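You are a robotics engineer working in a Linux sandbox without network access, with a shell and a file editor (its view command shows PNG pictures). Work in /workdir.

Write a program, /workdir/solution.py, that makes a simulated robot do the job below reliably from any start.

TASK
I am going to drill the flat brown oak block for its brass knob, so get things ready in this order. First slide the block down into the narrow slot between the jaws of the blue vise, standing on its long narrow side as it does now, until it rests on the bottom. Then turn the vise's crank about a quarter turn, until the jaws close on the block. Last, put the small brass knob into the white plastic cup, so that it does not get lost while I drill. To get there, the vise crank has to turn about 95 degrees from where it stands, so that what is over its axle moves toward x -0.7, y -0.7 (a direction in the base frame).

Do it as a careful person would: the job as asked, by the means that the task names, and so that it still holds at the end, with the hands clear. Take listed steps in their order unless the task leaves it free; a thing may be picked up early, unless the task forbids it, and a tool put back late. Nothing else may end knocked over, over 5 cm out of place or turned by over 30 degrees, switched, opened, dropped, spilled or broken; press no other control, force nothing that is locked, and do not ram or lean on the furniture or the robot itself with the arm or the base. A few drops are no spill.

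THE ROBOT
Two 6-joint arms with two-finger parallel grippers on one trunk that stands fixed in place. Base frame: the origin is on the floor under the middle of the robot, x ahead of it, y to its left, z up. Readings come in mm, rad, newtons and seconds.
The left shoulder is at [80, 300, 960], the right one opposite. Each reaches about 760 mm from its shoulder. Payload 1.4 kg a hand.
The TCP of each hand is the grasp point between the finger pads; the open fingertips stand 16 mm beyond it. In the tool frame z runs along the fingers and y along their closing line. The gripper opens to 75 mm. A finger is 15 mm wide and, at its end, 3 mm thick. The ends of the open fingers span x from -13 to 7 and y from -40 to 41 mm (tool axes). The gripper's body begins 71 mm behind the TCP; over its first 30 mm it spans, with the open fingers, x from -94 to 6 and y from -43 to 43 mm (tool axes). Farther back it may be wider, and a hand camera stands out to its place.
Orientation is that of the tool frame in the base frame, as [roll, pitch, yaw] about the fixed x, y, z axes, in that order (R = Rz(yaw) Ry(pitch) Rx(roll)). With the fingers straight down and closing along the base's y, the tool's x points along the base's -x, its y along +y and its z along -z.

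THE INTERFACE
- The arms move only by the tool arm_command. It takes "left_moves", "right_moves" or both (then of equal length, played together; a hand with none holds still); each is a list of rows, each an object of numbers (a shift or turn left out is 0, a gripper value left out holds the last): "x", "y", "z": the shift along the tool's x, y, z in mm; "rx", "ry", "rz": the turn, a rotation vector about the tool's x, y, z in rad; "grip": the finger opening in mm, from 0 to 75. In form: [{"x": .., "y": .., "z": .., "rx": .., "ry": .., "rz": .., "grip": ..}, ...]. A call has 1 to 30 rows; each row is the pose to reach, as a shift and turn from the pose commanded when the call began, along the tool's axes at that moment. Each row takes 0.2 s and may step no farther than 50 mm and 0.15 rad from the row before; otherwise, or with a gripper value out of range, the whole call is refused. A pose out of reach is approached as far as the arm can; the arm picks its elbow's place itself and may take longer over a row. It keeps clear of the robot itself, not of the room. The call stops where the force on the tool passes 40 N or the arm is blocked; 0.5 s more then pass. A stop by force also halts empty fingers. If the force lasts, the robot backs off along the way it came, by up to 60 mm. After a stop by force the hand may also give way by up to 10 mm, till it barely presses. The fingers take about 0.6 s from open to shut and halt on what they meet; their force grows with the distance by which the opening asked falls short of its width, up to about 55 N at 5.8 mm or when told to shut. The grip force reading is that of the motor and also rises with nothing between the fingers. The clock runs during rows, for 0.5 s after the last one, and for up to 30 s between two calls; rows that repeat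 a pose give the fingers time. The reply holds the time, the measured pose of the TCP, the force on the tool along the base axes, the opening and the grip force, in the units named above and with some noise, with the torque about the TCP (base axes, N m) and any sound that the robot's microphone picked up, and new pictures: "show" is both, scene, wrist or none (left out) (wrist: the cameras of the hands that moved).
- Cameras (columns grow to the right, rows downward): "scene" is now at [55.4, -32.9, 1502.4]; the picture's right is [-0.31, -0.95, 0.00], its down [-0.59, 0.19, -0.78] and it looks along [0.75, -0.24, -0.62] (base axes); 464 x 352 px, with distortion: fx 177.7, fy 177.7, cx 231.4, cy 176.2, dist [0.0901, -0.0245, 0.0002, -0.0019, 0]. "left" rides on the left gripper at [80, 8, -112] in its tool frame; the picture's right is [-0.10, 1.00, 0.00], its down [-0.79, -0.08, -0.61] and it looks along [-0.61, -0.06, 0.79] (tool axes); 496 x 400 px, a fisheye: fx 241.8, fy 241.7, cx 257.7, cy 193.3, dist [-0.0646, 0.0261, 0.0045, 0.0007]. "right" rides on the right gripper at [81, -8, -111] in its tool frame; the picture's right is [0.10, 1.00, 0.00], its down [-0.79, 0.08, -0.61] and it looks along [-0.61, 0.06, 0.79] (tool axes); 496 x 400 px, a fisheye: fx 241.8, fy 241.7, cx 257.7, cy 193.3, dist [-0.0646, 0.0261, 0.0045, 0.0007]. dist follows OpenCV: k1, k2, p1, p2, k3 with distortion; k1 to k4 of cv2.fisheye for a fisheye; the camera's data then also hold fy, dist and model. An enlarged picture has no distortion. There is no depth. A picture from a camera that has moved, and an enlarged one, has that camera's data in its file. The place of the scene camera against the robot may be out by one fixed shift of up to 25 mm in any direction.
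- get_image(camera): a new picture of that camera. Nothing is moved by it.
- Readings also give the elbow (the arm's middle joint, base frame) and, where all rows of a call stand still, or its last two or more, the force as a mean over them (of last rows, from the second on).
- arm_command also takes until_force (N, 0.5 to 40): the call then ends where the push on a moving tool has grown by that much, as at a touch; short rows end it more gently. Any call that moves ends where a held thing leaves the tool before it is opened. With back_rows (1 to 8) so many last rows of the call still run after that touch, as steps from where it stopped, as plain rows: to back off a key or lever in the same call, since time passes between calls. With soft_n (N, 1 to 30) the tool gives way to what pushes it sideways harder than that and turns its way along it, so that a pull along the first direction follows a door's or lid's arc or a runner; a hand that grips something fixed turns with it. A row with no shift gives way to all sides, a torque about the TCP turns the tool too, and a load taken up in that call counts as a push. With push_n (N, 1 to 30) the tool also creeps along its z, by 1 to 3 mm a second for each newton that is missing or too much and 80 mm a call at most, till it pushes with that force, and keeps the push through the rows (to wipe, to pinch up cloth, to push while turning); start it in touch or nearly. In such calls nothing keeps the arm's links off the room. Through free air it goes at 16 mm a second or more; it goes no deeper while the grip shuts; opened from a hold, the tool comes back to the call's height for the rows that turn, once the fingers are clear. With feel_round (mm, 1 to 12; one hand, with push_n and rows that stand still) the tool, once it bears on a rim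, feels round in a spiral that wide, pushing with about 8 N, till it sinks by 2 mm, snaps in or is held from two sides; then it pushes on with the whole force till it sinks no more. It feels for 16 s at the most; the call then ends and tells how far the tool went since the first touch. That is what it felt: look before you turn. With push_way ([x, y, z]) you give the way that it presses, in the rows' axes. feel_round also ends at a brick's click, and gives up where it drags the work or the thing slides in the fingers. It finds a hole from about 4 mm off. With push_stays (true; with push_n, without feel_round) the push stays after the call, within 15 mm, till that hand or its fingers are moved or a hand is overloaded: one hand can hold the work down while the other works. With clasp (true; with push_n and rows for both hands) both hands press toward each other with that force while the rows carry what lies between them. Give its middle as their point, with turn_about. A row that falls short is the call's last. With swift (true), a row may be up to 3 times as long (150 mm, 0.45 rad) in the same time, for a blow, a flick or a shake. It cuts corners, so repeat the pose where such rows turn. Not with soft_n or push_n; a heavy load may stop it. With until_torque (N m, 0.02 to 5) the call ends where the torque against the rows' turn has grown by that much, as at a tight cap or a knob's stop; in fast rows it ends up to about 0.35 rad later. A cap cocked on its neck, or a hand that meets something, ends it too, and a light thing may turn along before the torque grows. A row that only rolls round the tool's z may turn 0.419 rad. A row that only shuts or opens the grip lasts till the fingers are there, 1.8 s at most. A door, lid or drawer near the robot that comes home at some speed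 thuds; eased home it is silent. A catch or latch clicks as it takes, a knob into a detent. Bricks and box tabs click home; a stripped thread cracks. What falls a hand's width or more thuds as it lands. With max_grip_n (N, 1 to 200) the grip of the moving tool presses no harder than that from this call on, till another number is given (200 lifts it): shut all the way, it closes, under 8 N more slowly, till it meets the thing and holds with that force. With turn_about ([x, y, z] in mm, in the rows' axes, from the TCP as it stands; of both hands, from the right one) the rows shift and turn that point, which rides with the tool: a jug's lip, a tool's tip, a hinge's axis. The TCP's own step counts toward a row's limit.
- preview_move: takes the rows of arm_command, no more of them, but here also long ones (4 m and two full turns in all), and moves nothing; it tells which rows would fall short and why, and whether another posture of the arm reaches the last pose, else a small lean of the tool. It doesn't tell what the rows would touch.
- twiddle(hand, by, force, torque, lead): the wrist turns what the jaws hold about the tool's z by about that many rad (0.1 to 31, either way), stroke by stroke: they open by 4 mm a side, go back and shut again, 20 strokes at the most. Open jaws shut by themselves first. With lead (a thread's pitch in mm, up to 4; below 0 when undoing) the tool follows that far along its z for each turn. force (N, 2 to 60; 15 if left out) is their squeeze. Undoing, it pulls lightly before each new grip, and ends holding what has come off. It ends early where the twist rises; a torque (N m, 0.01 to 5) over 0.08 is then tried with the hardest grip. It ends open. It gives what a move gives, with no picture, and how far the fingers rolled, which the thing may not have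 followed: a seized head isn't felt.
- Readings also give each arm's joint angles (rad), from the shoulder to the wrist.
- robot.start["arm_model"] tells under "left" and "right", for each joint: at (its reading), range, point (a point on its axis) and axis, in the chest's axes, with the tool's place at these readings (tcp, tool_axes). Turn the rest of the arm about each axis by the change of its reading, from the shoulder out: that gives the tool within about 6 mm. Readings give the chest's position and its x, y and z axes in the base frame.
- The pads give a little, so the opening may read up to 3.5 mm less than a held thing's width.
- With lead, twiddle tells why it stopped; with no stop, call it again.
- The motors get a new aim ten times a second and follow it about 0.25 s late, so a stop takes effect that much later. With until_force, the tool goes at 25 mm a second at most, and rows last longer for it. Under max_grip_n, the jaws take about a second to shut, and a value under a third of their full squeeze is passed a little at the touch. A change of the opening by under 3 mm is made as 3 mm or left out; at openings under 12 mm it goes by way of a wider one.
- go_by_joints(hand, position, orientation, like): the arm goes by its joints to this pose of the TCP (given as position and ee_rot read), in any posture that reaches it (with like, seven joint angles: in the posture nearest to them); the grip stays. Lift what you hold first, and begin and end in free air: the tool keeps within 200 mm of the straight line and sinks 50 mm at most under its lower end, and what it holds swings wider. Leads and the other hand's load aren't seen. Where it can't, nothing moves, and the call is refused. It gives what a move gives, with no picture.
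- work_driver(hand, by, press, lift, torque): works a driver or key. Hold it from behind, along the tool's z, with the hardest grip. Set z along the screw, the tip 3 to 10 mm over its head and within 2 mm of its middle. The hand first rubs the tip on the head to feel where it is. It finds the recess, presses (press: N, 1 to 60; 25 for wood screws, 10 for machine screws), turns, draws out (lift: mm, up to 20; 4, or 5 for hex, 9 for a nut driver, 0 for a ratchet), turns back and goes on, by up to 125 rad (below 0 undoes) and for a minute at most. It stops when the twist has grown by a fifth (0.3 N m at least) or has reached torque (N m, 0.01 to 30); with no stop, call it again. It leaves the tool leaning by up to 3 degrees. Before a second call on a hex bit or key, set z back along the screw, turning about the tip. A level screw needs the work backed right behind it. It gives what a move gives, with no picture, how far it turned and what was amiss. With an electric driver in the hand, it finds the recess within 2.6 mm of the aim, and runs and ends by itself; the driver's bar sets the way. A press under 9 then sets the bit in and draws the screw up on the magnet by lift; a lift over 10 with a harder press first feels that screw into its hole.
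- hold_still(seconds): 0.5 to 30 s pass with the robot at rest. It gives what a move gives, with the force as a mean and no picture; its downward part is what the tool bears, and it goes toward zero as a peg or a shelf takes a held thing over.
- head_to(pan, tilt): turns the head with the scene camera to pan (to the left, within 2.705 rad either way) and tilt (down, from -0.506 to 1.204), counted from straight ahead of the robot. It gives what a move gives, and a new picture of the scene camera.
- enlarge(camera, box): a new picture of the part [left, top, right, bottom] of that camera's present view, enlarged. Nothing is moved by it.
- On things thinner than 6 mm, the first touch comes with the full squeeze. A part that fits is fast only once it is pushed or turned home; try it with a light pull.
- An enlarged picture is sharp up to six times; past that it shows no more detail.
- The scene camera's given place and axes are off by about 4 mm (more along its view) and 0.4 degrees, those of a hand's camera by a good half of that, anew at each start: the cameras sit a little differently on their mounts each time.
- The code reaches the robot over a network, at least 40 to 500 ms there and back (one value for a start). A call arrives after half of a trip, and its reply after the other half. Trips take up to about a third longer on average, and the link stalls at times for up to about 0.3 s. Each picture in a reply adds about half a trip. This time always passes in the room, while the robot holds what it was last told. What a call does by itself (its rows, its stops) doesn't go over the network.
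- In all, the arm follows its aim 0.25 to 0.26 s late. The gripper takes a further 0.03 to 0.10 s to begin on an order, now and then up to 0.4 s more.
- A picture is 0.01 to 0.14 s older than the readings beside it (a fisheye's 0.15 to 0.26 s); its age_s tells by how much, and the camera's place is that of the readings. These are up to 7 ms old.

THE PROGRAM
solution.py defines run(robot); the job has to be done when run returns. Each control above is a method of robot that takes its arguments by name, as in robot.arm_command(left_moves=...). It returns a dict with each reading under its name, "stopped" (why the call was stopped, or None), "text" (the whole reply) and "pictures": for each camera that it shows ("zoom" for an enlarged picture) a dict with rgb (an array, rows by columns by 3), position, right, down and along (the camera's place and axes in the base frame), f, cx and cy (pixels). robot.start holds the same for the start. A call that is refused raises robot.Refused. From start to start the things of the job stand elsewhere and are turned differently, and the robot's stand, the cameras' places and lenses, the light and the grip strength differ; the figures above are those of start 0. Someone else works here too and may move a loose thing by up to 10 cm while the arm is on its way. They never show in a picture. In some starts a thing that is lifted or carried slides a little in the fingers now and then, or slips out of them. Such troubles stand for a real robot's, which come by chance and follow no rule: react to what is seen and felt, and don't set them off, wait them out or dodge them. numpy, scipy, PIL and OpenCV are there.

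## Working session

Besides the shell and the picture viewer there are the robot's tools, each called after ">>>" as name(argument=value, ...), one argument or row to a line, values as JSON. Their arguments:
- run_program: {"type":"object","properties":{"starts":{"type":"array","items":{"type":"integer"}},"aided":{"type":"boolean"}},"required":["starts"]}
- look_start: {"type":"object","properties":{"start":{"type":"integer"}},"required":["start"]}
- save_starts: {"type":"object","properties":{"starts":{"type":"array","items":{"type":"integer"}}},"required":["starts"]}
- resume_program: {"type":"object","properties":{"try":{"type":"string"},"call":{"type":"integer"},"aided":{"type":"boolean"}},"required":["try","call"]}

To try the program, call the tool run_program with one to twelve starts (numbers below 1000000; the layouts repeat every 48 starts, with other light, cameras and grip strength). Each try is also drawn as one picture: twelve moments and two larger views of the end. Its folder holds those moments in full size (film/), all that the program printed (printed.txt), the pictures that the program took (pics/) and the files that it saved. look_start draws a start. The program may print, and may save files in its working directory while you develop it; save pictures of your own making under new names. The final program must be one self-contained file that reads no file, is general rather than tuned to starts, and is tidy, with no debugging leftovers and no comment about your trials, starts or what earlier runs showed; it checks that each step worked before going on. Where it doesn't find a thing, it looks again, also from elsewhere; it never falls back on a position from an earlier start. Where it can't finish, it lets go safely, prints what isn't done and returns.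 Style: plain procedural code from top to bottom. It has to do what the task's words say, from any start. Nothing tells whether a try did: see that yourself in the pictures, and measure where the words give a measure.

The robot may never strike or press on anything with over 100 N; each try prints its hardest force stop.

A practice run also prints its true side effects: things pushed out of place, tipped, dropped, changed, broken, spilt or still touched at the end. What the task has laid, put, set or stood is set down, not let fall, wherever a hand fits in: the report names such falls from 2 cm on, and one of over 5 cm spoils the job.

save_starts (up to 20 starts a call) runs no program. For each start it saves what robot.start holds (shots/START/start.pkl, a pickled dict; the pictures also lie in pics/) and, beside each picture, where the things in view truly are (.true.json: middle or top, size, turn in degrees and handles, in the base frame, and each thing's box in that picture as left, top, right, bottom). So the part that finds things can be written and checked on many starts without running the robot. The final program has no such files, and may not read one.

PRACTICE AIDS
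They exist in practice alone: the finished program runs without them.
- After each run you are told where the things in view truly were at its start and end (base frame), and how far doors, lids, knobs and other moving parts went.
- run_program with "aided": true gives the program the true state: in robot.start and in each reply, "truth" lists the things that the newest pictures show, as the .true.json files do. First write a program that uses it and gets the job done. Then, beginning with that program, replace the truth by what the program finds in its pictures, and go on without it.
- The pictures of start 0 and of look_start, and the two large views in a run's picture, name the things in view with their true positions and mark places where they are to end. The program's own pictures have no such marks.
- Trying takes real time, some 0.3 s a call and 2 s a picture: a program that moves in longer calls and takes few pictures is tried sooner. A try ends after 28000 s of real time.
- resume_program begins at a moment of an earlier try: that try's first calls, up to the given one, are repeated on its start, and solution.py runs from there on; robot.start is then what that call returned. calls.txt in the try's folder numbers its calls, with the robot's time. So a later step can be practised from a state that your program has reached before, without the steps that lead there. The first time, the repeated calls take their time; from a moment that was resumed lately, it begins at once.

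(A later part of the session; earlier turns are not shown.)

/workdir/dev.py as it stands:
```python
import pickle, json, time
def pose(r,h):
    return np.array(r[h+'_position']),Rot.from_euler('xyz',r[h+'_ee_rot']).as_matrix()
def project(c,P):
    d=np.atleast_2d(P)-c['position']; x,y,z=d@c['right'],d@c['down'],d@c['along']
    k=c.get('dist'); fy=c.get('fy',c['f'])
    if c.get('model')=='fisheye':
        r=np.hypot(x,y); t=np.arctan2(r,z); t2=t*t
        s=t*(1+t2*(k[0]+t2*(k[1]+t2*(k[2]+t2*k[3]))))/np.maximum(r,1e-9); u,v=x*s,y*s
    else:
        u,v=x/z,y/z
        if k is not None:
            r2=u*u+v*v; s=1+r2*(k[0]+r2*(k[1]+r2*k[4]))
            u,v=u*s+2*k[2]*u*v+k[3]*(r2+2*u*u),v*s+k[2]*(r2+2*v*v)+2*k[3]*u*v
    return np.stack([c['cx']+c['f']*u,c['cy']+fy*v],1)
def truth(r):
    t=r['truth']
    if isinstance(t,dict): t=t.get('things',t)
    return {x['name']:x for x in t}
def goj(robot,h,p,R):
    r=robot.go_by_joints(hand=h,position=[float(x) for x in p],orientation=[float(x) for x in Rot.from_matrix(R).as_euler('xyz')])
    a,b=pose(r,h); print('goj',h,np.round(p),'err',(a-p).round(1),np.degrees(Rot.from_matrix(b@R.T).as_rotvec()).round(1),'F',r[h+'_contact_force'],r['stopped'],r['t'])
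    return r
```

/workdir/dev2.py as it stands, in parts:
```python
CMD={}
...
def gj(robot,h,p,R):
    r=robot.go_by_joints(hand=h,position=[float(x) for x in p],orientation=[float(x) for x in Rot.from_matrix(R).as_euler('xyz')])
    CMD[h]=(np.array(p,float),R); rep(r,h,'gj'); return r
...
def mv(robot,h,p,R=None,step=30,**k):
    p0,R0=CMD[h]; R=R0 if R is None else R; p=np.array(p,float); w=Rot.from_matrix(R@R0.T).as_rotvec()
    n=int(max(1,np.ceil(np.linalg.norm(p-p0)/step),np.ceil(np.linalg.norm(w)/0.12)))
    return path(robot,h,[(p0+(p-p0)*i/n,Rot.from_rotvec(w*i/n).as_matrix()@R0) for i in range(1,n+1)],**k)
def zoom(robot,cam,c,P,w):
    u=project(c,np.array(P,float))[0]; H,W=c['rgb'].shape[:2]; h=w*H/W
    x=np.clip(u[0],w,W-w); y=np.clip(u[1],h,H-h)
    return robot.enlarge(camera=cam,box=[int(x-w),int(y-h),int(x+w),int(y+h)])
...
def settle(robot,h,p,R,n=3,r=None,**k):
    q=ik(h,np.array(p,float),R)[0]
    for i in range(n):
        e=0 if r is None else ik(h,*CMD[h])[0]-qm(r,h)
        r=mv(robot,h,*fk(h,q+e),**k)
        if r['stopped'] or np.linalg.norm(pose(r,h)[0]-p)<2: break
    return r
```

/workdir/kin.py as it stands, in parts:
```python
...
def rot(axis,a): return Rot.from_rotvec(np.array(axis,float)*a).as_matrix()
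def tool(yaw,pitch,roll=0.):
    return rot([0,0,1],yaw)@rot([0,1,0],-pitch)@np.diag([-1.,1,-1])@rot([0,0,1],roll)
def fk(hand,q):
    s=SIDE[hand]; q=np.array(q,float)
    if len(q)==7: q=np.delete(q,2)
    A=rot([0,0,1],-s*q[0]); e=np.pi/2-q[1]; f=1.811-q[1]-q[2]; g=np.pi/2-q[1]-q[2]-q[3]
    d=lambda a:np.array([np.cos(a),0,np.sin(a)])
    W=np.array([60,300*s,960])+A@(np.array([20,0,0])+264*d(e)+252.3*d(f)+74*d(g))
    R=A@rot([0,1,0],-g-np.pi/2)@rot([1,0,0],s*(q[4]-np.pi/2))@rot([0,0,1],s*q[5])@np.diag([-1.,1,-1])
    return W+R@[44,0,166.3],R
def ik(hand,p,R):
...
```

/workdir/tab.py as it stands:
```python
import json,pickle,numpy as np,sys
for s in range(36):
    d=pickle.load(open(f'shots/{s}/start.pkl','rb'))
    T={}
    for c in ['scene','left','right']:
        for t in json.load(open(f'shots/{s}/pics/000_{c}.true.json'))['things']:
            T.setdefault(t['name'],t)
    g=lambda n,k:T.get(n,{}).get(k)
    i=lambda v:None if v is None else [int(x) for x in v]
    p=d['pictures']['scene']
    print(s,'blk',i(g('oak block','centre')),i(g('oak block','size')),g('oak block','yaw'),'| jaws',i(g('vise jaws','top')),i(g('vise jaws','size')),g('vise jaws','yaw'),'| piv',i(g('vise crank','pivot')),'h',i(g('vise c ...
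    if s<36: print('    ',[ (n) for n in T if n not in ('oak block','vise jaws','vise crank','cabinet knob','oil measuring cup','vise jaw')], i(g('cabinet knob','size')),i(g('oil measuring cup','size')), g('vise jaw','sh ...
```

```bash
cd /workdir; cat > e8.py <<'E'
KP=np.array([80,80,80,10,10,10.])
def jac(h,q):
    return np.array([(fk(h,q+d*1e-4)[0]-fk(h,q)[0])/1e-4/1000 for d in np.eye(6)]).T
def run(robot):
    gj(robot,'right',[230,-520,1050.],tool(-0.9,0.3))
    gj(robot,'left',[230,520,1050.],tool(0.9,0.3))
    v=np.array([731.3,4.3,958]); n=np.array([1,-1,0])/2**.5; a=np.cross(Z,n)
    c=robot.head_to(pan=float(np.arctan2(v[1]-60,v[0])),tilt=0.7)['pictures']['scene']; h='left'
    P=lambda f,x=-200:v+x*n-28*Z+rot(n,f)@(75*Z)
    Rf=lambda f:rot(n,f-np.radians(30))@tool(-np.pi/4,np.radians(72))
    R=Rf(0)
    def show():
        t=truth(zoom(robot,'scene',c,v-80*n,40))
        print('     crank',t['vise crank']['now'],'jaw',t['vise jaw']['now'],t['vise jaw']['centre'],t['vise crank']['handles'],t['vise crank']['pivot'],t.get('vise jaws')); return t['vise crank']['now']
    r=gj(robot,h,P(0)-80*R[:,2],R)
    r=settle(robot,h,P(0)+[-4,-6,-2],R,r=r,n=2,show='wrist')
    r=mv(robot,h,*CMD[h],grip=0,show='wrist')
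    off=pose(r,h)[0]-P(0); F=4; f=0; g=0
    for st in [20,20,15,10,10,10,10,10,5,5,5,5]:
        g=min(g+np.radians(st),f+np.radians(st+3)); q=ik(h,P(g)+off,Rf(g))[0]; t=np.cross(n,rot(n,g)@Z)
        qc=q+jac(h,q).T@(F*t)/KP
        r=mv(robot,h,*fk(h,qc),step=10); d=pose(r,h)[0]-off-(v-28*Z); f1=np.arctan2(-d@a,d@Z)
        print('     F',F,'aim',round(np.degrees(g)),'read',round(np.degrees(f1),1),end=''); k=show()
        if g-f1>np.radians(4): F+=2
        f=f1
        if r['stopped'] or F>14 or k>95: break
    for A in (0,3,6,9,12,0,-3,-6,-9,0):
        r=mv(robot,h,*fk(h,q+jac(h,q).T@(A*n)/KP),step=10); print('axial',A); show()
    r=mv(robot,h,*pose(r,h)); show(); r=mv(robot,h,*CMD[h],grip=60); mv(robot,h,CMD[h][0]-70*CMD[h][1][:,2]); show()
    for i in range(2): robot.hold_still(seconds=10); show()
E
(sed '/^if __name__/,$d' kin.py; cat dev.py dev2.py e8.py) > solution.py; tail -5 runs/011_start9/calls.txt
```

```text
84 94.8 s arm_command
85 95.2 s enlarge
86 96.9 s arm_command
87 98.6 s arm_command
88 98.8 s enlarge
```

>>> run_program(
  starts=[9],
  aided=true,
)

```text
start 9: the program ran to its end; ended at 62 s after 42 calls; force stops 6, the hardest at 61 N; side effects: none; picture: runs/013_start9/film.png
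truly, at the start (base frame, mm): oak block middle [630.0, -124.0, 917.0], turned 5.0 degrees; vise jaws top [731.0, 4.0, 958.0], turned -135.0 degrees; vise crank middle [625.0, 111.0, 960.0], turned to 0.0 degrees (shut 0.0, open 360.0); cabinet knob middle [566.0, -303.0, 893.0], turned 139.0 degrees; oil measuring cup middle [739.0, -220.0, 930.0], turned 46.0 degrees; drive sprocket middle [482.0, -409.0, 886.0], turned 45.0 degrees; drive sprocket middle [383.0, -508.0, 886.0], turned 45.0 degrees; rag cabinet top drawer middle [631.0, -349.0, 713.0], slid to -0.0 (shut 0.0, open 392.0); valve cover middle [532.0, -600.0, 902.0], turned 45.0 degrees; vise jaw middle [700.0, 36.0, 968.0], slid to 0.0 (shut 0.0, open 42.0)
truly, at the end (base frame, mm): oak block middle [630.0, -124.0, 917.0], turned 5.0 degrees; vise crank middle [608.0, 86.0, 934.0], turned to 81.7 degrees (shut 0.0, open 360.0); cabinet knob middle [566.0, -303.0, 893.0], turned 139.0 degrees; oil measuring cup middle [739.0, -220.0, 930.0], turned 46.0 degrees; drive sprocket middle [383.0, -508.0, 886.0], turned 45.0 degrees; vise jaw middle [703.0, 32.0, 968.0], slid to 5.3 (shut 0.0, open 42.0); drive sprocket middle [482.0, -409.0, 886.0], turned 45.0 degrees; valve cover middle [532.0, -600.0, 902.0], turned 45.0 degrees; washer heat dial middle [-1.0, -748.0, 800.0], turned to -0.0 degrees (shut 0.0, open 80.0)
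truly, parts that move: vise crank turns from 0 (shut) to 360 (open) degrees: 0 at the start, -1.2 to 81.7 on the way, 81.7 at the end; rag cabinet top drawer slides from 0 (shut) to 392 (open) mm: -0 at the start, -0 to -0 on the way, -0 at the end; vise jaw slides from 0 (shut) to 42 (open) mm: 0 at the start, 0 to 5.3 on the way, 5.3 at the end; washer heat dial turns from 0 (shut) to 80 (open) degrees: -0 at the start, -0 to -0 on the way, -0 at the end
, 42.0], 'yaw': -135.0}
 26.6  l [519 128 942] e [-21  38 -35] dq [  41   39    1 -263  -52   -5] F [-4  2  0] w 0.0 45 stopped in row 2 (left hand): the held thing left the tool; the comman
axial 0
     crank 64.8 jaw 3.7 [702.0, 33.0, 968.0] [[545.0, 94.0, 962.0]] [681.0, 54.0, 930.0] {'name': 'vise jaws', 'top': [731.0, 4.0, 958.0], 'size': [100.0, 42.0], 'yaw': -135.0}
 28.8  l [518 118 925] e [-19  20 -43] dq [  15   -6  -28 -136  -31   -5] F [-14   9   1] w 0.0 46 
axial -3
     crank 79.3 jaw 5.3 [703.0, 32.0, 968.0] [[542.0, 89.0, 944.0]] [683.0, 53.0, 930.0] {'name': 'vise jaws', 'top': [731.0, 4.0, 958.0], 'size': [100.0, 42.0], 'yaw': -135.0}
 30.8  l [520 126 925] e [-14  20 -32] dq [  15   -1  -29 -100  -37    2] F [2 0 2] w 0.0 46 
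axial -6
     crank 79.3 jaw 5.0 [703.0, 32.0, 968.0] [[542.0, 89.0, 944.0]] [682.0, 53.0, 930.0] {'name': 'vise jaws', 'top': [731.0, 4.0, 958.0], 'size': [100.0, 42.0], 'yaw': -135.0}
 32.3  l [515 134 916] e [-16  21 -32] dq [  17   -2  -27 -103  -30    0] F [ 1 -1  0] w 0.0 46 
axial -9
     crank 79.3 jaw 5.3 [703.0, 32.0, 968.0] [[542.0, 89.0, 944.0]] [683.0, 53.0, 930.0] {'name': 'vise jaws', 'top': [731.0, 4.0, 958.0], 'size': [100.0, 42.0], 'yaw': -135.0}
 34.2  l [520 121 928] e [-20  30 -49] dq [  23    2  -46 -148  -56    2] F [-3  2  1] w 0.0 46 
axial 0
     crank 79.9 jaw 5.3 [703.0, 32.0, 968.0] [[542.0, 89.0, 943.0]] [683.0, 53.0, 930.0] {'name': 'vise jaws', 'top': [731.0, 4.0, 958.0], 'size': [100.0, 42.0], 'yaw': -135.0}
 36.1  l [499 142 898] e [-20  21 -30] dq [ 15   6 -37 -96 -36  -1] F [-1  1 -1] w 0.0 46 
     crank 81.4 jaw 5.2 [703.0, 32.0, 968.0] [[542.0, 89.0, 941.0]] [683.0, 53.0, 930.0] {'name': 'vise jaws', 'top': [731.0, 4.0, 958.0], 'size': [100.0, 42.0], 'yaw': -135.0}
 37.8  l [498 142 897] e [-21  21 -31] dq [  13    6  -37 -103  -43   -5] F [-1  0  1] w 59.5 0 
 39.1  l [452 172 936] e [-16  17 -24] dq [   6   -3    8 -143  -56   -8] F [ 4 -2  0] w 59.5 0 
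     crank 81.5 jaw 1.2 [701.0, 35.0, 968.0] [[539.0, 92.0, 941.0]] [680.0, 56.0, 930.0] {'name': 'vise jaws', 'top': [731.0, 4.0, 958.0], 'size': [100.0, 42.0], 'yaw': -135.0}
     crank 81.6 jaw 1.2 [701.0, 35.0, 968.0] [[539.0, 92.0, 941.0]] [680.0, 56.0, 930.0] {'name': 'vise jaws', 'top': [731.0, 4.0, 958.0], 'size': [100.0, 42.0], 'yaw': -135.0}
     crank 81.7 jaw 5.3 [703.0, 32.0, 968.0] [[542.0, 89.0, 941.0]] [683.0, 53.0, 930.0] {'name': 'vise jaws', 'top': [731.0, 4.0, 958.0], 'size': [100.0, 42.0], 'yaw': -135.0}
```

```bash
cd /workdir; cut -c1-190 runs/013_start9/printed.txt | sed 's/{.name.*//' | head -60
```

```text
  1.4 gj r [ 230 -521 1045] e [ 0 -1 -5] dq [  0 -12  -7   5  -7  -8] F [ 0  2 -4] w 75.0 0 
  3.0 gj l [ 233  524 1053] e [3 4 3] dq [-4 -5 13  8  1 15] F [1 2 3] w 75.0 0 
  5.9 gj l [ 544  207 1030] e [-1 -1  3] dq [-3 11  0 -8 -4  4] F [-9 -1 -1] w 75.0 0 
  7.3  l [ 586  142 1001] e [-1  1  3] dq [ 3  5  2 -7  9  4] F [-7  0 -1] w 75.0 0 
  8.4  l [ 586  140 1001] e [-1  1  1] dq [  4   0   4 -10   8   5] F [-3  1  0] w 75.0 0 
  9.9  l [ 583  134 1009] e [-4 -5  9] dq [ 0  2 15 -1 50 -4] F [1 1 2] w 20.7 59 
 12.0  l [ 565  111 1006] e [20 12 17] dq [ 18   1  19  59 -39  11] F [4 1 2] w 20.7 58 
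     F 4 aim 20 read 21.7     crank 21.1 jaw 0.4 [700.0, 35.0, 968.0] [[572.0, 126.0, 1000.0]] [679.0, 56.0, 930.0] 
 13.9  l [552  98 995] e [24  9 32] dq [ 18   9  27  87 -46  -8] F [11  0  2] w 20.6 59 
     F 4 aim 40 read 38.0     crank 41.6 jaw 0.4 [700.0, 35.0, 968.0] [[556.0, 109.0, 986.0]] [679.0, 56.0, 930.0] 
 16.1  l [540  91 969] e [21  7 28] dq [ 11   6  27  68 -51  -4] F [-23  13   9] w 20.1 59 stopped in row 3 (left hand): the force on the tool passed its limit a
     F 4 aim 55 read 59.8     crank 66.4 jaw 2.0 [701.0, 34.0, 968.0] [[543.0, 95.0, 960.0]] [680.0, 55.0, 930.0] 
 18.2  l [540  96 951] e [  0   5 -26] dq [  13  -50  121 -245    0  -61] F [ 9 -9  0] w 20.4 59 stopped in row 1 (left hand): the force on the tool passed its limit a
axial 0
     crank 75.3 jaw 3.0 [702.0, 34.0, 968.0] [[541.0, 92.0, 949.0]] [681.0, 54.0, 930.0] 
 20.4  l [538 103 955] e [ -4  20 -31] dq [  25  -19   61 -222  -33  -42] F [ 23 -12  -5] w 18.9 60 stopped in row 4 (left hand): the force on the tool passed its limit a
axial 3
     crank 63.3 jaw 1.8 [701.0, 34.0, 968.0] [[544.0, 96.0, 964.0]] [680.0, 55.0, 930.0] 
 22.0  l [532 109 955] e [-10  33 -42] dq [  37    1   48 -297  -51  -30] F [ 19 -11 -12] w 18.5 57 stopped in row 3 (left hand): the force on the tool passed its limit a
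axial 6
     crank 63.4 jaw 0.3 [700.0, 35.0, 968.0] [[543.0, 97.0, 964.0]] [679.0, 56.0, 930.0] 
 23.8  l [528 114 954] e [-16  45 -53] dq [  48   25   -2 -293  -69  -23] F [ 24 -14  -8] w 18.9 60 stopped in row 4 (left hand): the force on the tool passed its limit a
axial 9
     crank 64.8 jaw 0.4 [700.0, 35.0, 968.0] [[543.0, 97.0, 962.0]] [679.0, 56.0, 930.0] 
 25.1  l [525 116 944] e [-20  55 -73] dq [  62    6   24 -410  -71    0] F [14 -7 -3] w 18.7 58 stopped in row 1 (left hand): the force on the tool passed its limit a
axial 12
     crank 64.1 jaw 0.4 [700.0, 35.0, 968.0] [[543.0, 97.0, 963.0]] [679.0, 56.0, 930.0] 
 26.6  l [519 128 942] e [-21  38 -35] dq [  41   39    1 -263  -52   -5] F [-4  2  0] w 0.0 45 stopped in row 2 (left hand): the held thing left the tool; the comman
axial 0
     crank 64.8 jaw 3.7 [702.0, 33.0, 968.0] [[545.0, 94.0, 962.0]] [681.0, 54.0, 930.0] 
 28.8  l [518 118 925] e [-19  20 -43] dq [  15   -6  -28 -136  -31   -5] F [-14   9   1] w 0.0 46 
axial -3
     crank 79.3 jaw 5.3 [703.0, 32.0, 968.0] [[542.0, 89.0, 944.0]] [683.0, 53.0, 930.0] 
 30.8  l [520 126 925] e [-14  20 -32] dq [  15   -1  -29 -100  -37    2] F [2 0 2] w 0.0 46 
axial -6
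     crank 79.3 jaw 5.0 [703.0, 32.0, 968.0] [[542.0, 89.0, 944.0]] [682.0, 53.0, 930.0] 
 32.3  l [515 134 916] e [-16  21 -32] dq [  17   -2  -27 -103  -30    0] F [ 1 -1  0] w 0.0 46 
axial -9
     crank 79.3 jaw 5.3 [703.0, 32.0, 968.0] [[542.0, 89.0, 944.0]] [683.0, 53.0, 930.0] 
 34.2  l [520 121 928] e [-20  30 -49] dq [  23    2  -46 -148  -56    2] F [-3  2  1] w 0.0 46 
axial 0
     crank 79.9 jaw 5.3 [703.0, 32.0, 968.0] [[542.0, 89.0, 943.0]] [683.0, 53.0, 930.0] 
 36.1  l [499 142 898] e [-20  21 -30] dq [ 15   6 -37 -96 -36  -1] F [-1  1 -1] w 0.0 46 
     crank 81.4 jaw 5.2 [703.0, 32.0, 968.0] [[542.0, 89.0, 941.0]] [683.0, 53.0, 930.0] 
 37.8  l [498 142 897] e [-21  21 -31] dq [  13    6  -37 -103  -43   -5] F [-1  0  1] w 59.5 0 
 39.1  l [452 172 936] e [-16  17 -24] dq [   6   -3    8 -143  -56   -8] F [ 4 -2  0] w 59.5 0 
     crank 81.5 jaw 1.2 [701.0, 35.0, 968.0] [[539.0, 92.0, 941.0]] [680.0, 56.0, 930.0] 
     crank 81.6 jaw 1.2 [701.0, 35.0, 968.0] [[539.0, 92.0, 941.0]] [680.0, 56.0, 930.0] 
     crank 81.7 jaw 5.3 [703.0, 32.0, 968.0] [[542.0, 89.0, 941.0]] [683.0, 53.0, 930.0] 
```

```bash
cd /workdir; cat > e9.py <<'E'
def run(robot):
    v=np.array([731.3,4.3,958]); n=np.array([1,-1,0])/2**.5; a=np.cross(Z,n)
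    c=robot.get_image(camera='scene')['pictures']['scene']
    for i in range(30):
        r=zoom(robot,'scene',c,v-30*n,30); t=truth(r); print(r.get('t'),t['vise crank']['now'],t['vise jaw']['now'])
        if i>20: robot.hold_still(seconds=0.5+i*0.013)
E
(sed '/^if __name__/,$d' kin.py; cat dev.py dev2.py e9.py) > solution.py; tail -8 runs/013_start9/calls.txt
```

```text
35 36.3 s enlarge
36 37.8 s arm_command
37 39.1 s arm_command
38 39.4 s enlarge
39 50.2 s hold_still
40 50.5 s enlarge
41 61.3 s hold_still
42 61.6 s enlarge
```

>>> resume_program(
  try="013_start9",
  call=42,
  aided=true,
)

```text
start 9: the program ran to its end; ended at 88 s after 40 calls; force stops 6, the hardest at 61 N; side effects: none; picture: runs/014_start9/film.png
truly, at the start (base frame, mm): oak block middle [630.0, -124.0, 917.0], turned 5.0 degrees; vise jaws top [731.0, 4.0, 958.0], turned -135.0 degrees; vise crank middle [625.0, 111.0, 960.0], turned to 0.0 degrees (shut 0.0, open 360.0); cabinet knob middle [566.0, -303.0, 893.0], turned 139.0 degrees; oil measuring cup middle [739.0, -220.0, 930.0], turned 46.0 degrees; drive sprocket middle [482.0, -409.0, 886.0], turned 45.0 degrees; drive sprocket middle [383.0, -508.0, 886.0], turned 45.0 degrees; rag cabinet top drawer middle [631.0, -349.0, 713.0], slid to -0.0 (shut 0.0, open 392.0); valve cover middle [532.0, -600.0, 902.0], turned 45.0 degrees; vise jaw middle [700.0, 36.0, 968.0], slid to 0.0 (shut 0.0, open 42.0)
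truly, at the end (base frame, mm): oak block middle [630.0, -124.0, 917.0], turned 5.0 degrees; vise jaws top [731.0, 4.0, 958.0], turned -135.0 degrees; vise crank middle [608.0, 86.0, 934.0], turned to 82.0 degrees (shut 0.0, open 360.0); cabinet knob middle [566.0, -303.0, 893.0], turned 139.0 degrees; oil measuring cup middle [739.0, -220.0, 930.0], turned 46.0 degrees; drive sprocket middle [383.0, -508.0, 886.0], turned 45.0 degrees; vise jaw middle [704.0, 32.0, 968.0], slid to 5.4 (shut 0.0, open 42.0); drive sprocket middle [482.0, -409.0, 886.0], turned 45.0 degrees; valve cover middle [532.0, -600.0, 902.0], turned 45.0 degrees; washer heat dial middle [-1.0, -748.0, 800.0], turned to -0.0 degrees (shut 0.0, open 80.0)
truly, parts that move: vise crank turns from 0 (shut) to 360 (open) degrees: 0 at the start, -1.2 to 82 on the way, 82 at the end; rag cabinet top drawer slides from 0 (shut) to 392 (open) mm: -0 at the start, -0 to -0 on the way, -0 at the end; vise jaw slides from 0 (shut) to 42 (open) mm: 0 at the start, 0 to 5.4 on the way, 5.4 at the end; washer heat dial turns from 0 (shut) to 80 (open) degrees: -0 at the start, -0 to -0 on the way, -0 at the end
None 81.7 1.2
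None 81.7 -0.0
None 81.7 1.2
None 81.7 5.4
None 81.7 -0.0
None 81.7 -0.0
None 81.7 -0.0
None 81.7 -0.0
None 81.7 -0.0
None 81.7 5.3
None 81.7 -0.0
None 81.7 -0.0
None 81.7 1.2
None 81.8 -0.0
None 81.8 -0.0
None 81.8 1.2
None 81.8 5.4
None 81.8 5.4
None 81.8 5.3
None 81.8 -0.0
None 81.8 -0.0
None 81.8 -0.0
None 81.8 5.4
None 81.8 5.4
None 81.8 1.2
None 81.9 1.2
None 81.9 5.4
None 81.9 1.2
None 81.9 5.3
None 81.9 1.2
```

```bash
cd /workdir; cat > e10.py <<'E'
KP=np.array([80,80,80,10,10,10.])
def jac(h,q):
    return np.array([(fk(h,q+d*1e-4)[0]-fk(h,q)[0])/1e-4/1000 for d in np.eye(6)]).T
def run(robot):
    gj(robot,'right',[230,-520,1050.],tool(-0.9,0.3))
    gj(robot,'left',[230,520,1050.],tool(0.9,0.3))
    c=robot.head_to(pan=0.,tilt=0.7); T=truth(c); c=c['pictures']['scene']; h='left'
    v=np.array(T['vise jaws']['top']); n=np.array(T['vise crank']['axis']); n/=np.linalg.norm(n); a=np.cross(Z,n)
    P=lambda f,x=-200:v+x*n-28*Z+rot(n,f)@(75*Z)
    Rf=lambda f:rot(n,f-np.radians(25))@tool(np.arctan2(n[1],n[0]),np.radians(68))
    R=Rf(0)
    def show():
        t=truth(zoom(robot,'scene',c,v-80*n,40))
        print('     crank',t['vise crank']['now'],'jaw',t['vise jaw']['now']); return t['vise crank']['now']
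    r=gj(robot,h,P(0)-80*R[:,2],R)
    off=np.array([-4,-6,-2.])
    r=settle(robot,h,P(0)+off,R,r=r,n=2)
    r=mv(robot,h,*CMD[h],grip=27,show='wrist'); F=3; g=0;k=0
    for st in [20,20,20,15,15,10,10,10,5,5,5,5]:
        g=g+np.radians(st); q=ik(h,P(g)+off,Rf(g))[0]; t=np.cross(n,rot(n,g)@Z)
        qc=q+jac(h,q).T@(F*t)/KP
        r=mv(robot,h,*fk(h,qc),step=10); d=pose(r,h)[0]-off-(v-28*Z); f1=np.arctan2(-d@a,d@Z)
        print('     F',F,'aim',round(np.degrees(g)),'read',round(np.degrees(f1),1),'rad',round(np.hypot(d@a,d@Z)),end=''); k=show()
        if r['stopped'] or k>97: break
    r=mv(robot,h,*pose(r,h),grip=45); mv(robot,h,CMD[h][0]-70*CMD[h][1][:,2]); show(); show(); show()
E
(sed '/^if __name__/,$d' kin.py; cat dev.py dev2.py e10.py) > solution.py; python3 tab.py 2>/dev/null | head -50
```

```text
0 blk [625, -195, 917] [100, 30, 75] -123.0 | jaws [731, -66, 958] [100, 42] -135.0 | piv [679, -14, 930] h [590, 74, 1005] | knob [595, -343, 893] cup [728, -378, 930] f 177.7 (352, 464) [-0.314, 0.67] R [397, -300, 885] L [394, 301, 888]
     ['drive sprocket', 'rag cabinet top drawer', 'valve cover'] [32, 32, 27] [84, 82, 100] [0.0, 42.0] 241.8 (400, 496, 3)
1 blk [638, -119, 917] [100, 30, 75] -111.0 | jaws [731, 4, 958] [100, 42] -135.0 | piv [679, 57, 930] h [590, 145, 1005] | knob [552, -279, 893] cup [699, -315, 930] f 208.8 (352, 464) [-0.061, 0.67] R [306, -300, 884] L [398, 297, 886]
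     ['drive sprocket', 'rag cabinet top drawer', 'valve cover'] [32, 32, 27] [84, 82, 100] [0.0, 42.0] 241.8 (400, 496, 3)
2 blk [562, -251, 917] [100, 30, 75] 38.0 | jaws [731, -66, 958] [100, 42] -135.0 | piv [679, -14, 930] h [590, 74, 1005] | knob [477, -343, 893] cup [716, -291, 930] f 203.9 (352, 464) [-0.291, 0.881] R [397, -300, 885] L [396, 299, 885]
     ['drive sprocket', 'rag cabinet top drawer', 'valve cover'] [32, 32, 27] [84, 82, 100] [0.0, 42.0] 241.8 (400, 496, 3)
3 blk [623, -139, 917] [100, 30, 75] 31.0 | jaws [696, -31, 958] [100, 42] -135.0 | piv [643, 21, 930] h [555, 110, 1005] | knob [487, -276, 893] cup [570, -327, 930] f 208.4 (352, 464) [0.019, 0.864] R [306, -298, 884] L [399, 301, 884]
     ['drive sprocket', 'rag cabinet top drawer', 'valve cover'] [32, 32, 27] [84, 82, 100] [0.0, 42.0] 241.8 (400, 496, 3)
4 blk [590, 99, 917] [100, 30, 75] 167.0 | jaws [564, 270, 958] [100, 42] -90.0 | piv [490, 270, 930] h [365, 270, 1005] | knob [678, -190, 893] cup [662, -76, 930] f 181.3 (352, 464) [0.283, 0.951] R [398, -300, 884] L [378, 406, 886]
     ['drive sprocket'] [32, 32, 27] [84, 82, 100] [0.0, 42.0] 241.8 (400, 496, 3)
5 blk [580, -168, 917] [100, 30, 75] 46.0 | jaws [696, -31, 958] [100, 42] -135.0 | piv [643, 21, 930] h [555, 110, 1005] | knob [549, -362, 893] cup [703, -273, 930] f 190.3 (352, 464) [-0.175, 0.653] R [305, -299, 884] L [393, 302, 891]
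     ['drive sprocket', 'rag cabinet top drawer', 'valve cover'] [32, 32, 27] [84, 82, 100] [0.0, 42.0] 241.8 (400, 496, 3)
6 blk [554, -197, 917] [100, 30, 75] 72.0 | jaws [731, 4, 958] [100, 42] -135.0 | piv [679, 57, 930] h [590, 145, 1005] | knob [448, -291, 893] cup [629, -366, 930] f 223.9 (352, 464) [-0.148, 0.822] R [303, -298, 884] L [398, 297, 885]
     ['drive sprocket', 'rag cabinet top drawer', 'valve cover'] [32, 32, 27] [84, 82, 100] [0.0, 42.0] 241.8 (400, 496, 3)
7 blk [634, -129, 917] [100, 30, 75] -34.0 | jaws [731, 4, 958] [100, 42] -135.0 | piv [679, 57, 930] h [590, 145, 1005] | knob [542, -206, 893] cup [618, -311, 930] f 181.7 (352, 464) [0.063, 0.815] R [306, -302, 884] L [399, 303, 885]
     ['drive sprocket', 'valve cover', 'rag cabinet top drawer'] [32, 32, 27] [84, 82, 100] [0.0, 42.0] 241.8 (400, 496, 3)
8 blk [642, -95, 917] [100, 30, 75] -138.0 | jaws [731, 4, 958] [100, 42] -135.0 | piv [679, 57, 930] h [590, 145, 1005] | knob [590, -204, 893] cup [609, -313, 930] f 167.1 (352, 464) [-0.133, 0.761] R [302, -301, 884] L [398, 299, 884]
     ['drive sprocket', 'rag cabinet top drawer', 'valve cover'] [32, 32, 27] [84, 82, 100] [0.0, 42.0] 241.8 (400, 496, 3)
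9 blk [630, -124, 917] [100, 30, 75] 5.0 | jaws [731, 4, 958] [100, 42] -135.0 | piv [679, 57, 930] h [590, 145, 1005] | knob [566, -303, 893] cup [739, -220, 930] f 203.1 (352, 464) [-0.099, 0.831] R [305, -302, 884] L [397, 297, 884]
     ['drive sprocket', 'rag cabinet top drawer', 'valve cover'] [32, 32, 27] [84, 82, 100] [0.0, 42.0] 241.8 (400, 496, 3)
10 blk [604, -157, 917] [100, 30, 75] -156.0 | jaws [767, 40, 958] [100, 42] -135.0 | piv [714, 92, 930] h [626, 180, 1005] | knob [508, -267, 893] cup [663, -372, 930] f 186.9 (352, 464) [-0.264, 0.836] R [306, -302, 884] L [397, 301, 885]
     ['drive sprocket', 'valve cover', 'rag cabinet top drawer'] [32, 32, 27] [84, 82, 100] [0.0, 42.0] 241.8 (400, 496, 3)
11 blk [645, -181, 917] [100, 30, 75] -91.0 | jaws [731, -66, 958] [100, 42] -135.0 | piv [679, -14, 930] h [590, 74, 1005] | knob [432, -385, 893] cup [560, -372, 930] f 169.2 (352, 464) [-0.339, 0.651] R [397, -297, 884] L [393, 298, 888]
     ['drive sprocket', 'rag cabinet top drawer', 'valve cover'] [32, 32, 27] [84, 82, 100] [0.0, 42.0] 241.8 (400, 496, 3)
12 blk [647, -105, 917] [100, 30, 75] 5.0 | jaws [731, 4, 958] [100, 42] -135.0 | piv [679, 57, 930] h [590, 145, 1005] | knob [524, -299, 893] cup [610, -385, 930] f 204.2 (352, 464) [-0.298, 0.714] R [306, -301, 884] L [397, 296, 885]
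     ['drive sprocket', 'rag cabinet top drawer', 'valve cover'] [32, 32, 27] [84, 82, 100] [0.0, 42.0] 241.8 (400, 496, 3)
13 blk [513, -233, 917] [100, 30, 75] -131.0 | jaws [696, -31, 958] [100, 42] -135.0 | piv [643, 21, 930] h [555, 110, 1005] | knob None cup [664, -267, 930] f 224.3 (352, 464) [-0.215, 0.614] R [306, -302, 884] L [397, 301, 884]
     ['drive sprocket', 'rag cabinet top drawer', 'valve cover'] None [84, 82, 100] [0.0, 42.0] 241.8 (400, 496, 3)
14 blk [561, -203, 917] [100, 30, 75] 149.0 | jaws [731, 4, 958] [100, 42] -135.0 | piv [679, 57, 930] h [590, 145, 1005] | knob [455, -296, 893] cup [553, -395, 930] f 230.2 (352, 464) [-0.178, 0.721] R [303, -302, 884] L [398, 301, 885]
     ['drive sprocket', 'rag cabinet top drawer', 'valve cover'] [32, 32, 27] [84, 82, 100] [0.0, 42.0] 241.8 (400, 496, 3)
15 blk [622, -136, 917] [100, 30, 75] 90.0 | jaws [731, 4, 958] [100, 42] -135.0 | piv [679, 57, 930] h [590, 145, 1005] | knob [524, -244, 893] cup [716, -308, 930] f 190.3 (352, 464) [0.098, 0.834] R [306, -302, 884] L [397, 302, 885]
     ['drive sprocket', 'rag cabinet top drawer', 'valve cover'] [32, 32, 27] [84, 82, 100] [0.0, 42.0] 241.8 (400, 496, 3)
16 blk [528, -229, 917] [100, 30, 75] 174.0 | jaws [731, 4, 958] [100, 42] -135.0 | piv [679, 57, 930] h [590, 145, 1005] | knob [472, -281, 893] cup [513, -402, 930] f 166.3 (352, 464) [-0.07, 0.892] R [306, -299, 884] L [396, 298, 886]
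     ['drive sprocket', 'rag cabinet top drawer', 'valve cover'] [32, 32, 27] [84, 82, 100] [0.0, 42.0] 241.8 (400, 496, 3)
17 blk [593, -226, 917] [100, 30, 75] 75.0 | jaws [731, -66, 958] [100, 42] -135.0 | piv [679, -14, 930] h [590, 74, 1005] | knob [458, -414, 893] cup [709, -390, 930] f 179.4 (352, 464) [-0.319, 0.597] R [397, -300, 885] L [396, 303, 886]
     ['drive sprocket', 'rag cabinet top drawer'] [32, 32, 27] [84, 82, 100] [0.0, 42.0] 241.8 (400, 496, 3)
18 blk [624, -127, 917] [100, 30, 75] -146.0 | jaws [731, 4, 958] [100, 42] -135.0 | piv [679, 57, 930] h [590, 145, 1005] | knob [530, -226, 893] cup [779, -204, 930] f 177.9 (352, 464) [-0.003, 0.756] R [305, -298, 884] L [398, 300, 885]
     ['drive sprocket', 'rag cabinet top drawer', 'valve cover'] [32, 32, 27] [84, 82, 100] [0.0, 42.0] 241.8 (400, 496, 3)
19 blk [561, -175, 917] [100, 30, 75] 45.0 | jaws [767, 40, 958] [100, 42] -135.0 | piv [714, 92, 930] h [626, 180, 1005] | knob [488, -281, 893] cup [658, -365, 930] f 229.7 (352, 464) [-0.133, 0.667] R [306, -300, 884] L [393, 302, 889]
     ['drive sprocket', 'valve cover', 'rag cabinet top drawer'] [32, 32, 27] [84, 82, 100] [0.0, 42.0] 241.8 (400, 496, 3)
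20 blk [479, -273, 917] [100, 30, 75] 10.0 | jaws [696, -31, 958] [100, 42] -135.0 | piv [643, 21, 930] h [555, 110, 1005] | knob [544, -349, 893] cup [500, -482, 930] f 167.1 (352, 464) [-0.216, 0.595] R [307, -300, 884] L [399, 300, 885]
     ['drive sprocket', 'rag cabinet top drawer', 'valve cover'] [32, 32, 27] [84, 82, 100] [0.0, 42.0] 241.8 (400, 496, 3)
21 blk [627, -134, 917] [100, 30, 75] -132.0 | jaws [767, 40, 958] [100, 42] -135.0 | piv [714, 92, 930] h [626, 180, 1005] | knob [485, -262, 893] cup [711, -221, 930] f 173.8 (352, 464) [0.124, 0.935] R [308, -300, 884] L [398, 300, 885]
     ['drive sprocket', 'valve cover', 'rag cabinet top drawer'] [32, 32, 27] [84, 82, 100] [0.0, 42.0] 241.8 (400, 496, 3)
22 blk [596, -139, 917] [100, 30, 75] 45.0 | jaws [696, -31, 958] [100, 42] -135.0 | piv [643, 21, 930] h [555, 110, 1005] | knob [521, -316, 893] cup [616, -244, 930] f 224.2 (352, 464) [-0.173, 0.859] R [306, -298, 884] L [399, 301, 884]
     ['drive sprocket', 'rag cabinet top drawer', 'valve cover'] [32, 32, 27] [84, 82, 100] [0.0, 42.0] 241.8 (400, 496, 3)
23 blk [592, -144, 917] [100, 30, 75] 45.0 | jaws [731, 4, 958] [100, 42] -135.0 | piv [679, 57, 930] h [590, 145, 1005] | knob [549, -215, 893] cup [650, -241, 930] f 178.2 (352, 464) [0.133, 0.955] R [303, -302, 884] L [397, 301, 885]
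     ['drive sprocket', 'rag cabinet top drawer', 'valve cover'] [32, 32, 27] [84, 82, 100] [0.0, 42.0] 241.8 (400, 496, 3)
24 blk [570, -21, 917] [100, 30, 75] 90.0 | jaws [564, 270, 958] [100, 42] -90.0 | piv [490, 270, 930] h [365, 270, 1005] | knob [583, -131, 893] cup [751, -198, 930] f 176.0 (352, 464) [0.0, 0.74] R [398, -299, 884] L [378, 409, 885]
     ['drive sprocket', 'sponge'] [32, 32, 27] [84, 82, 100] [0.0, 42.0] 241.8 (400, 496, 3)
```

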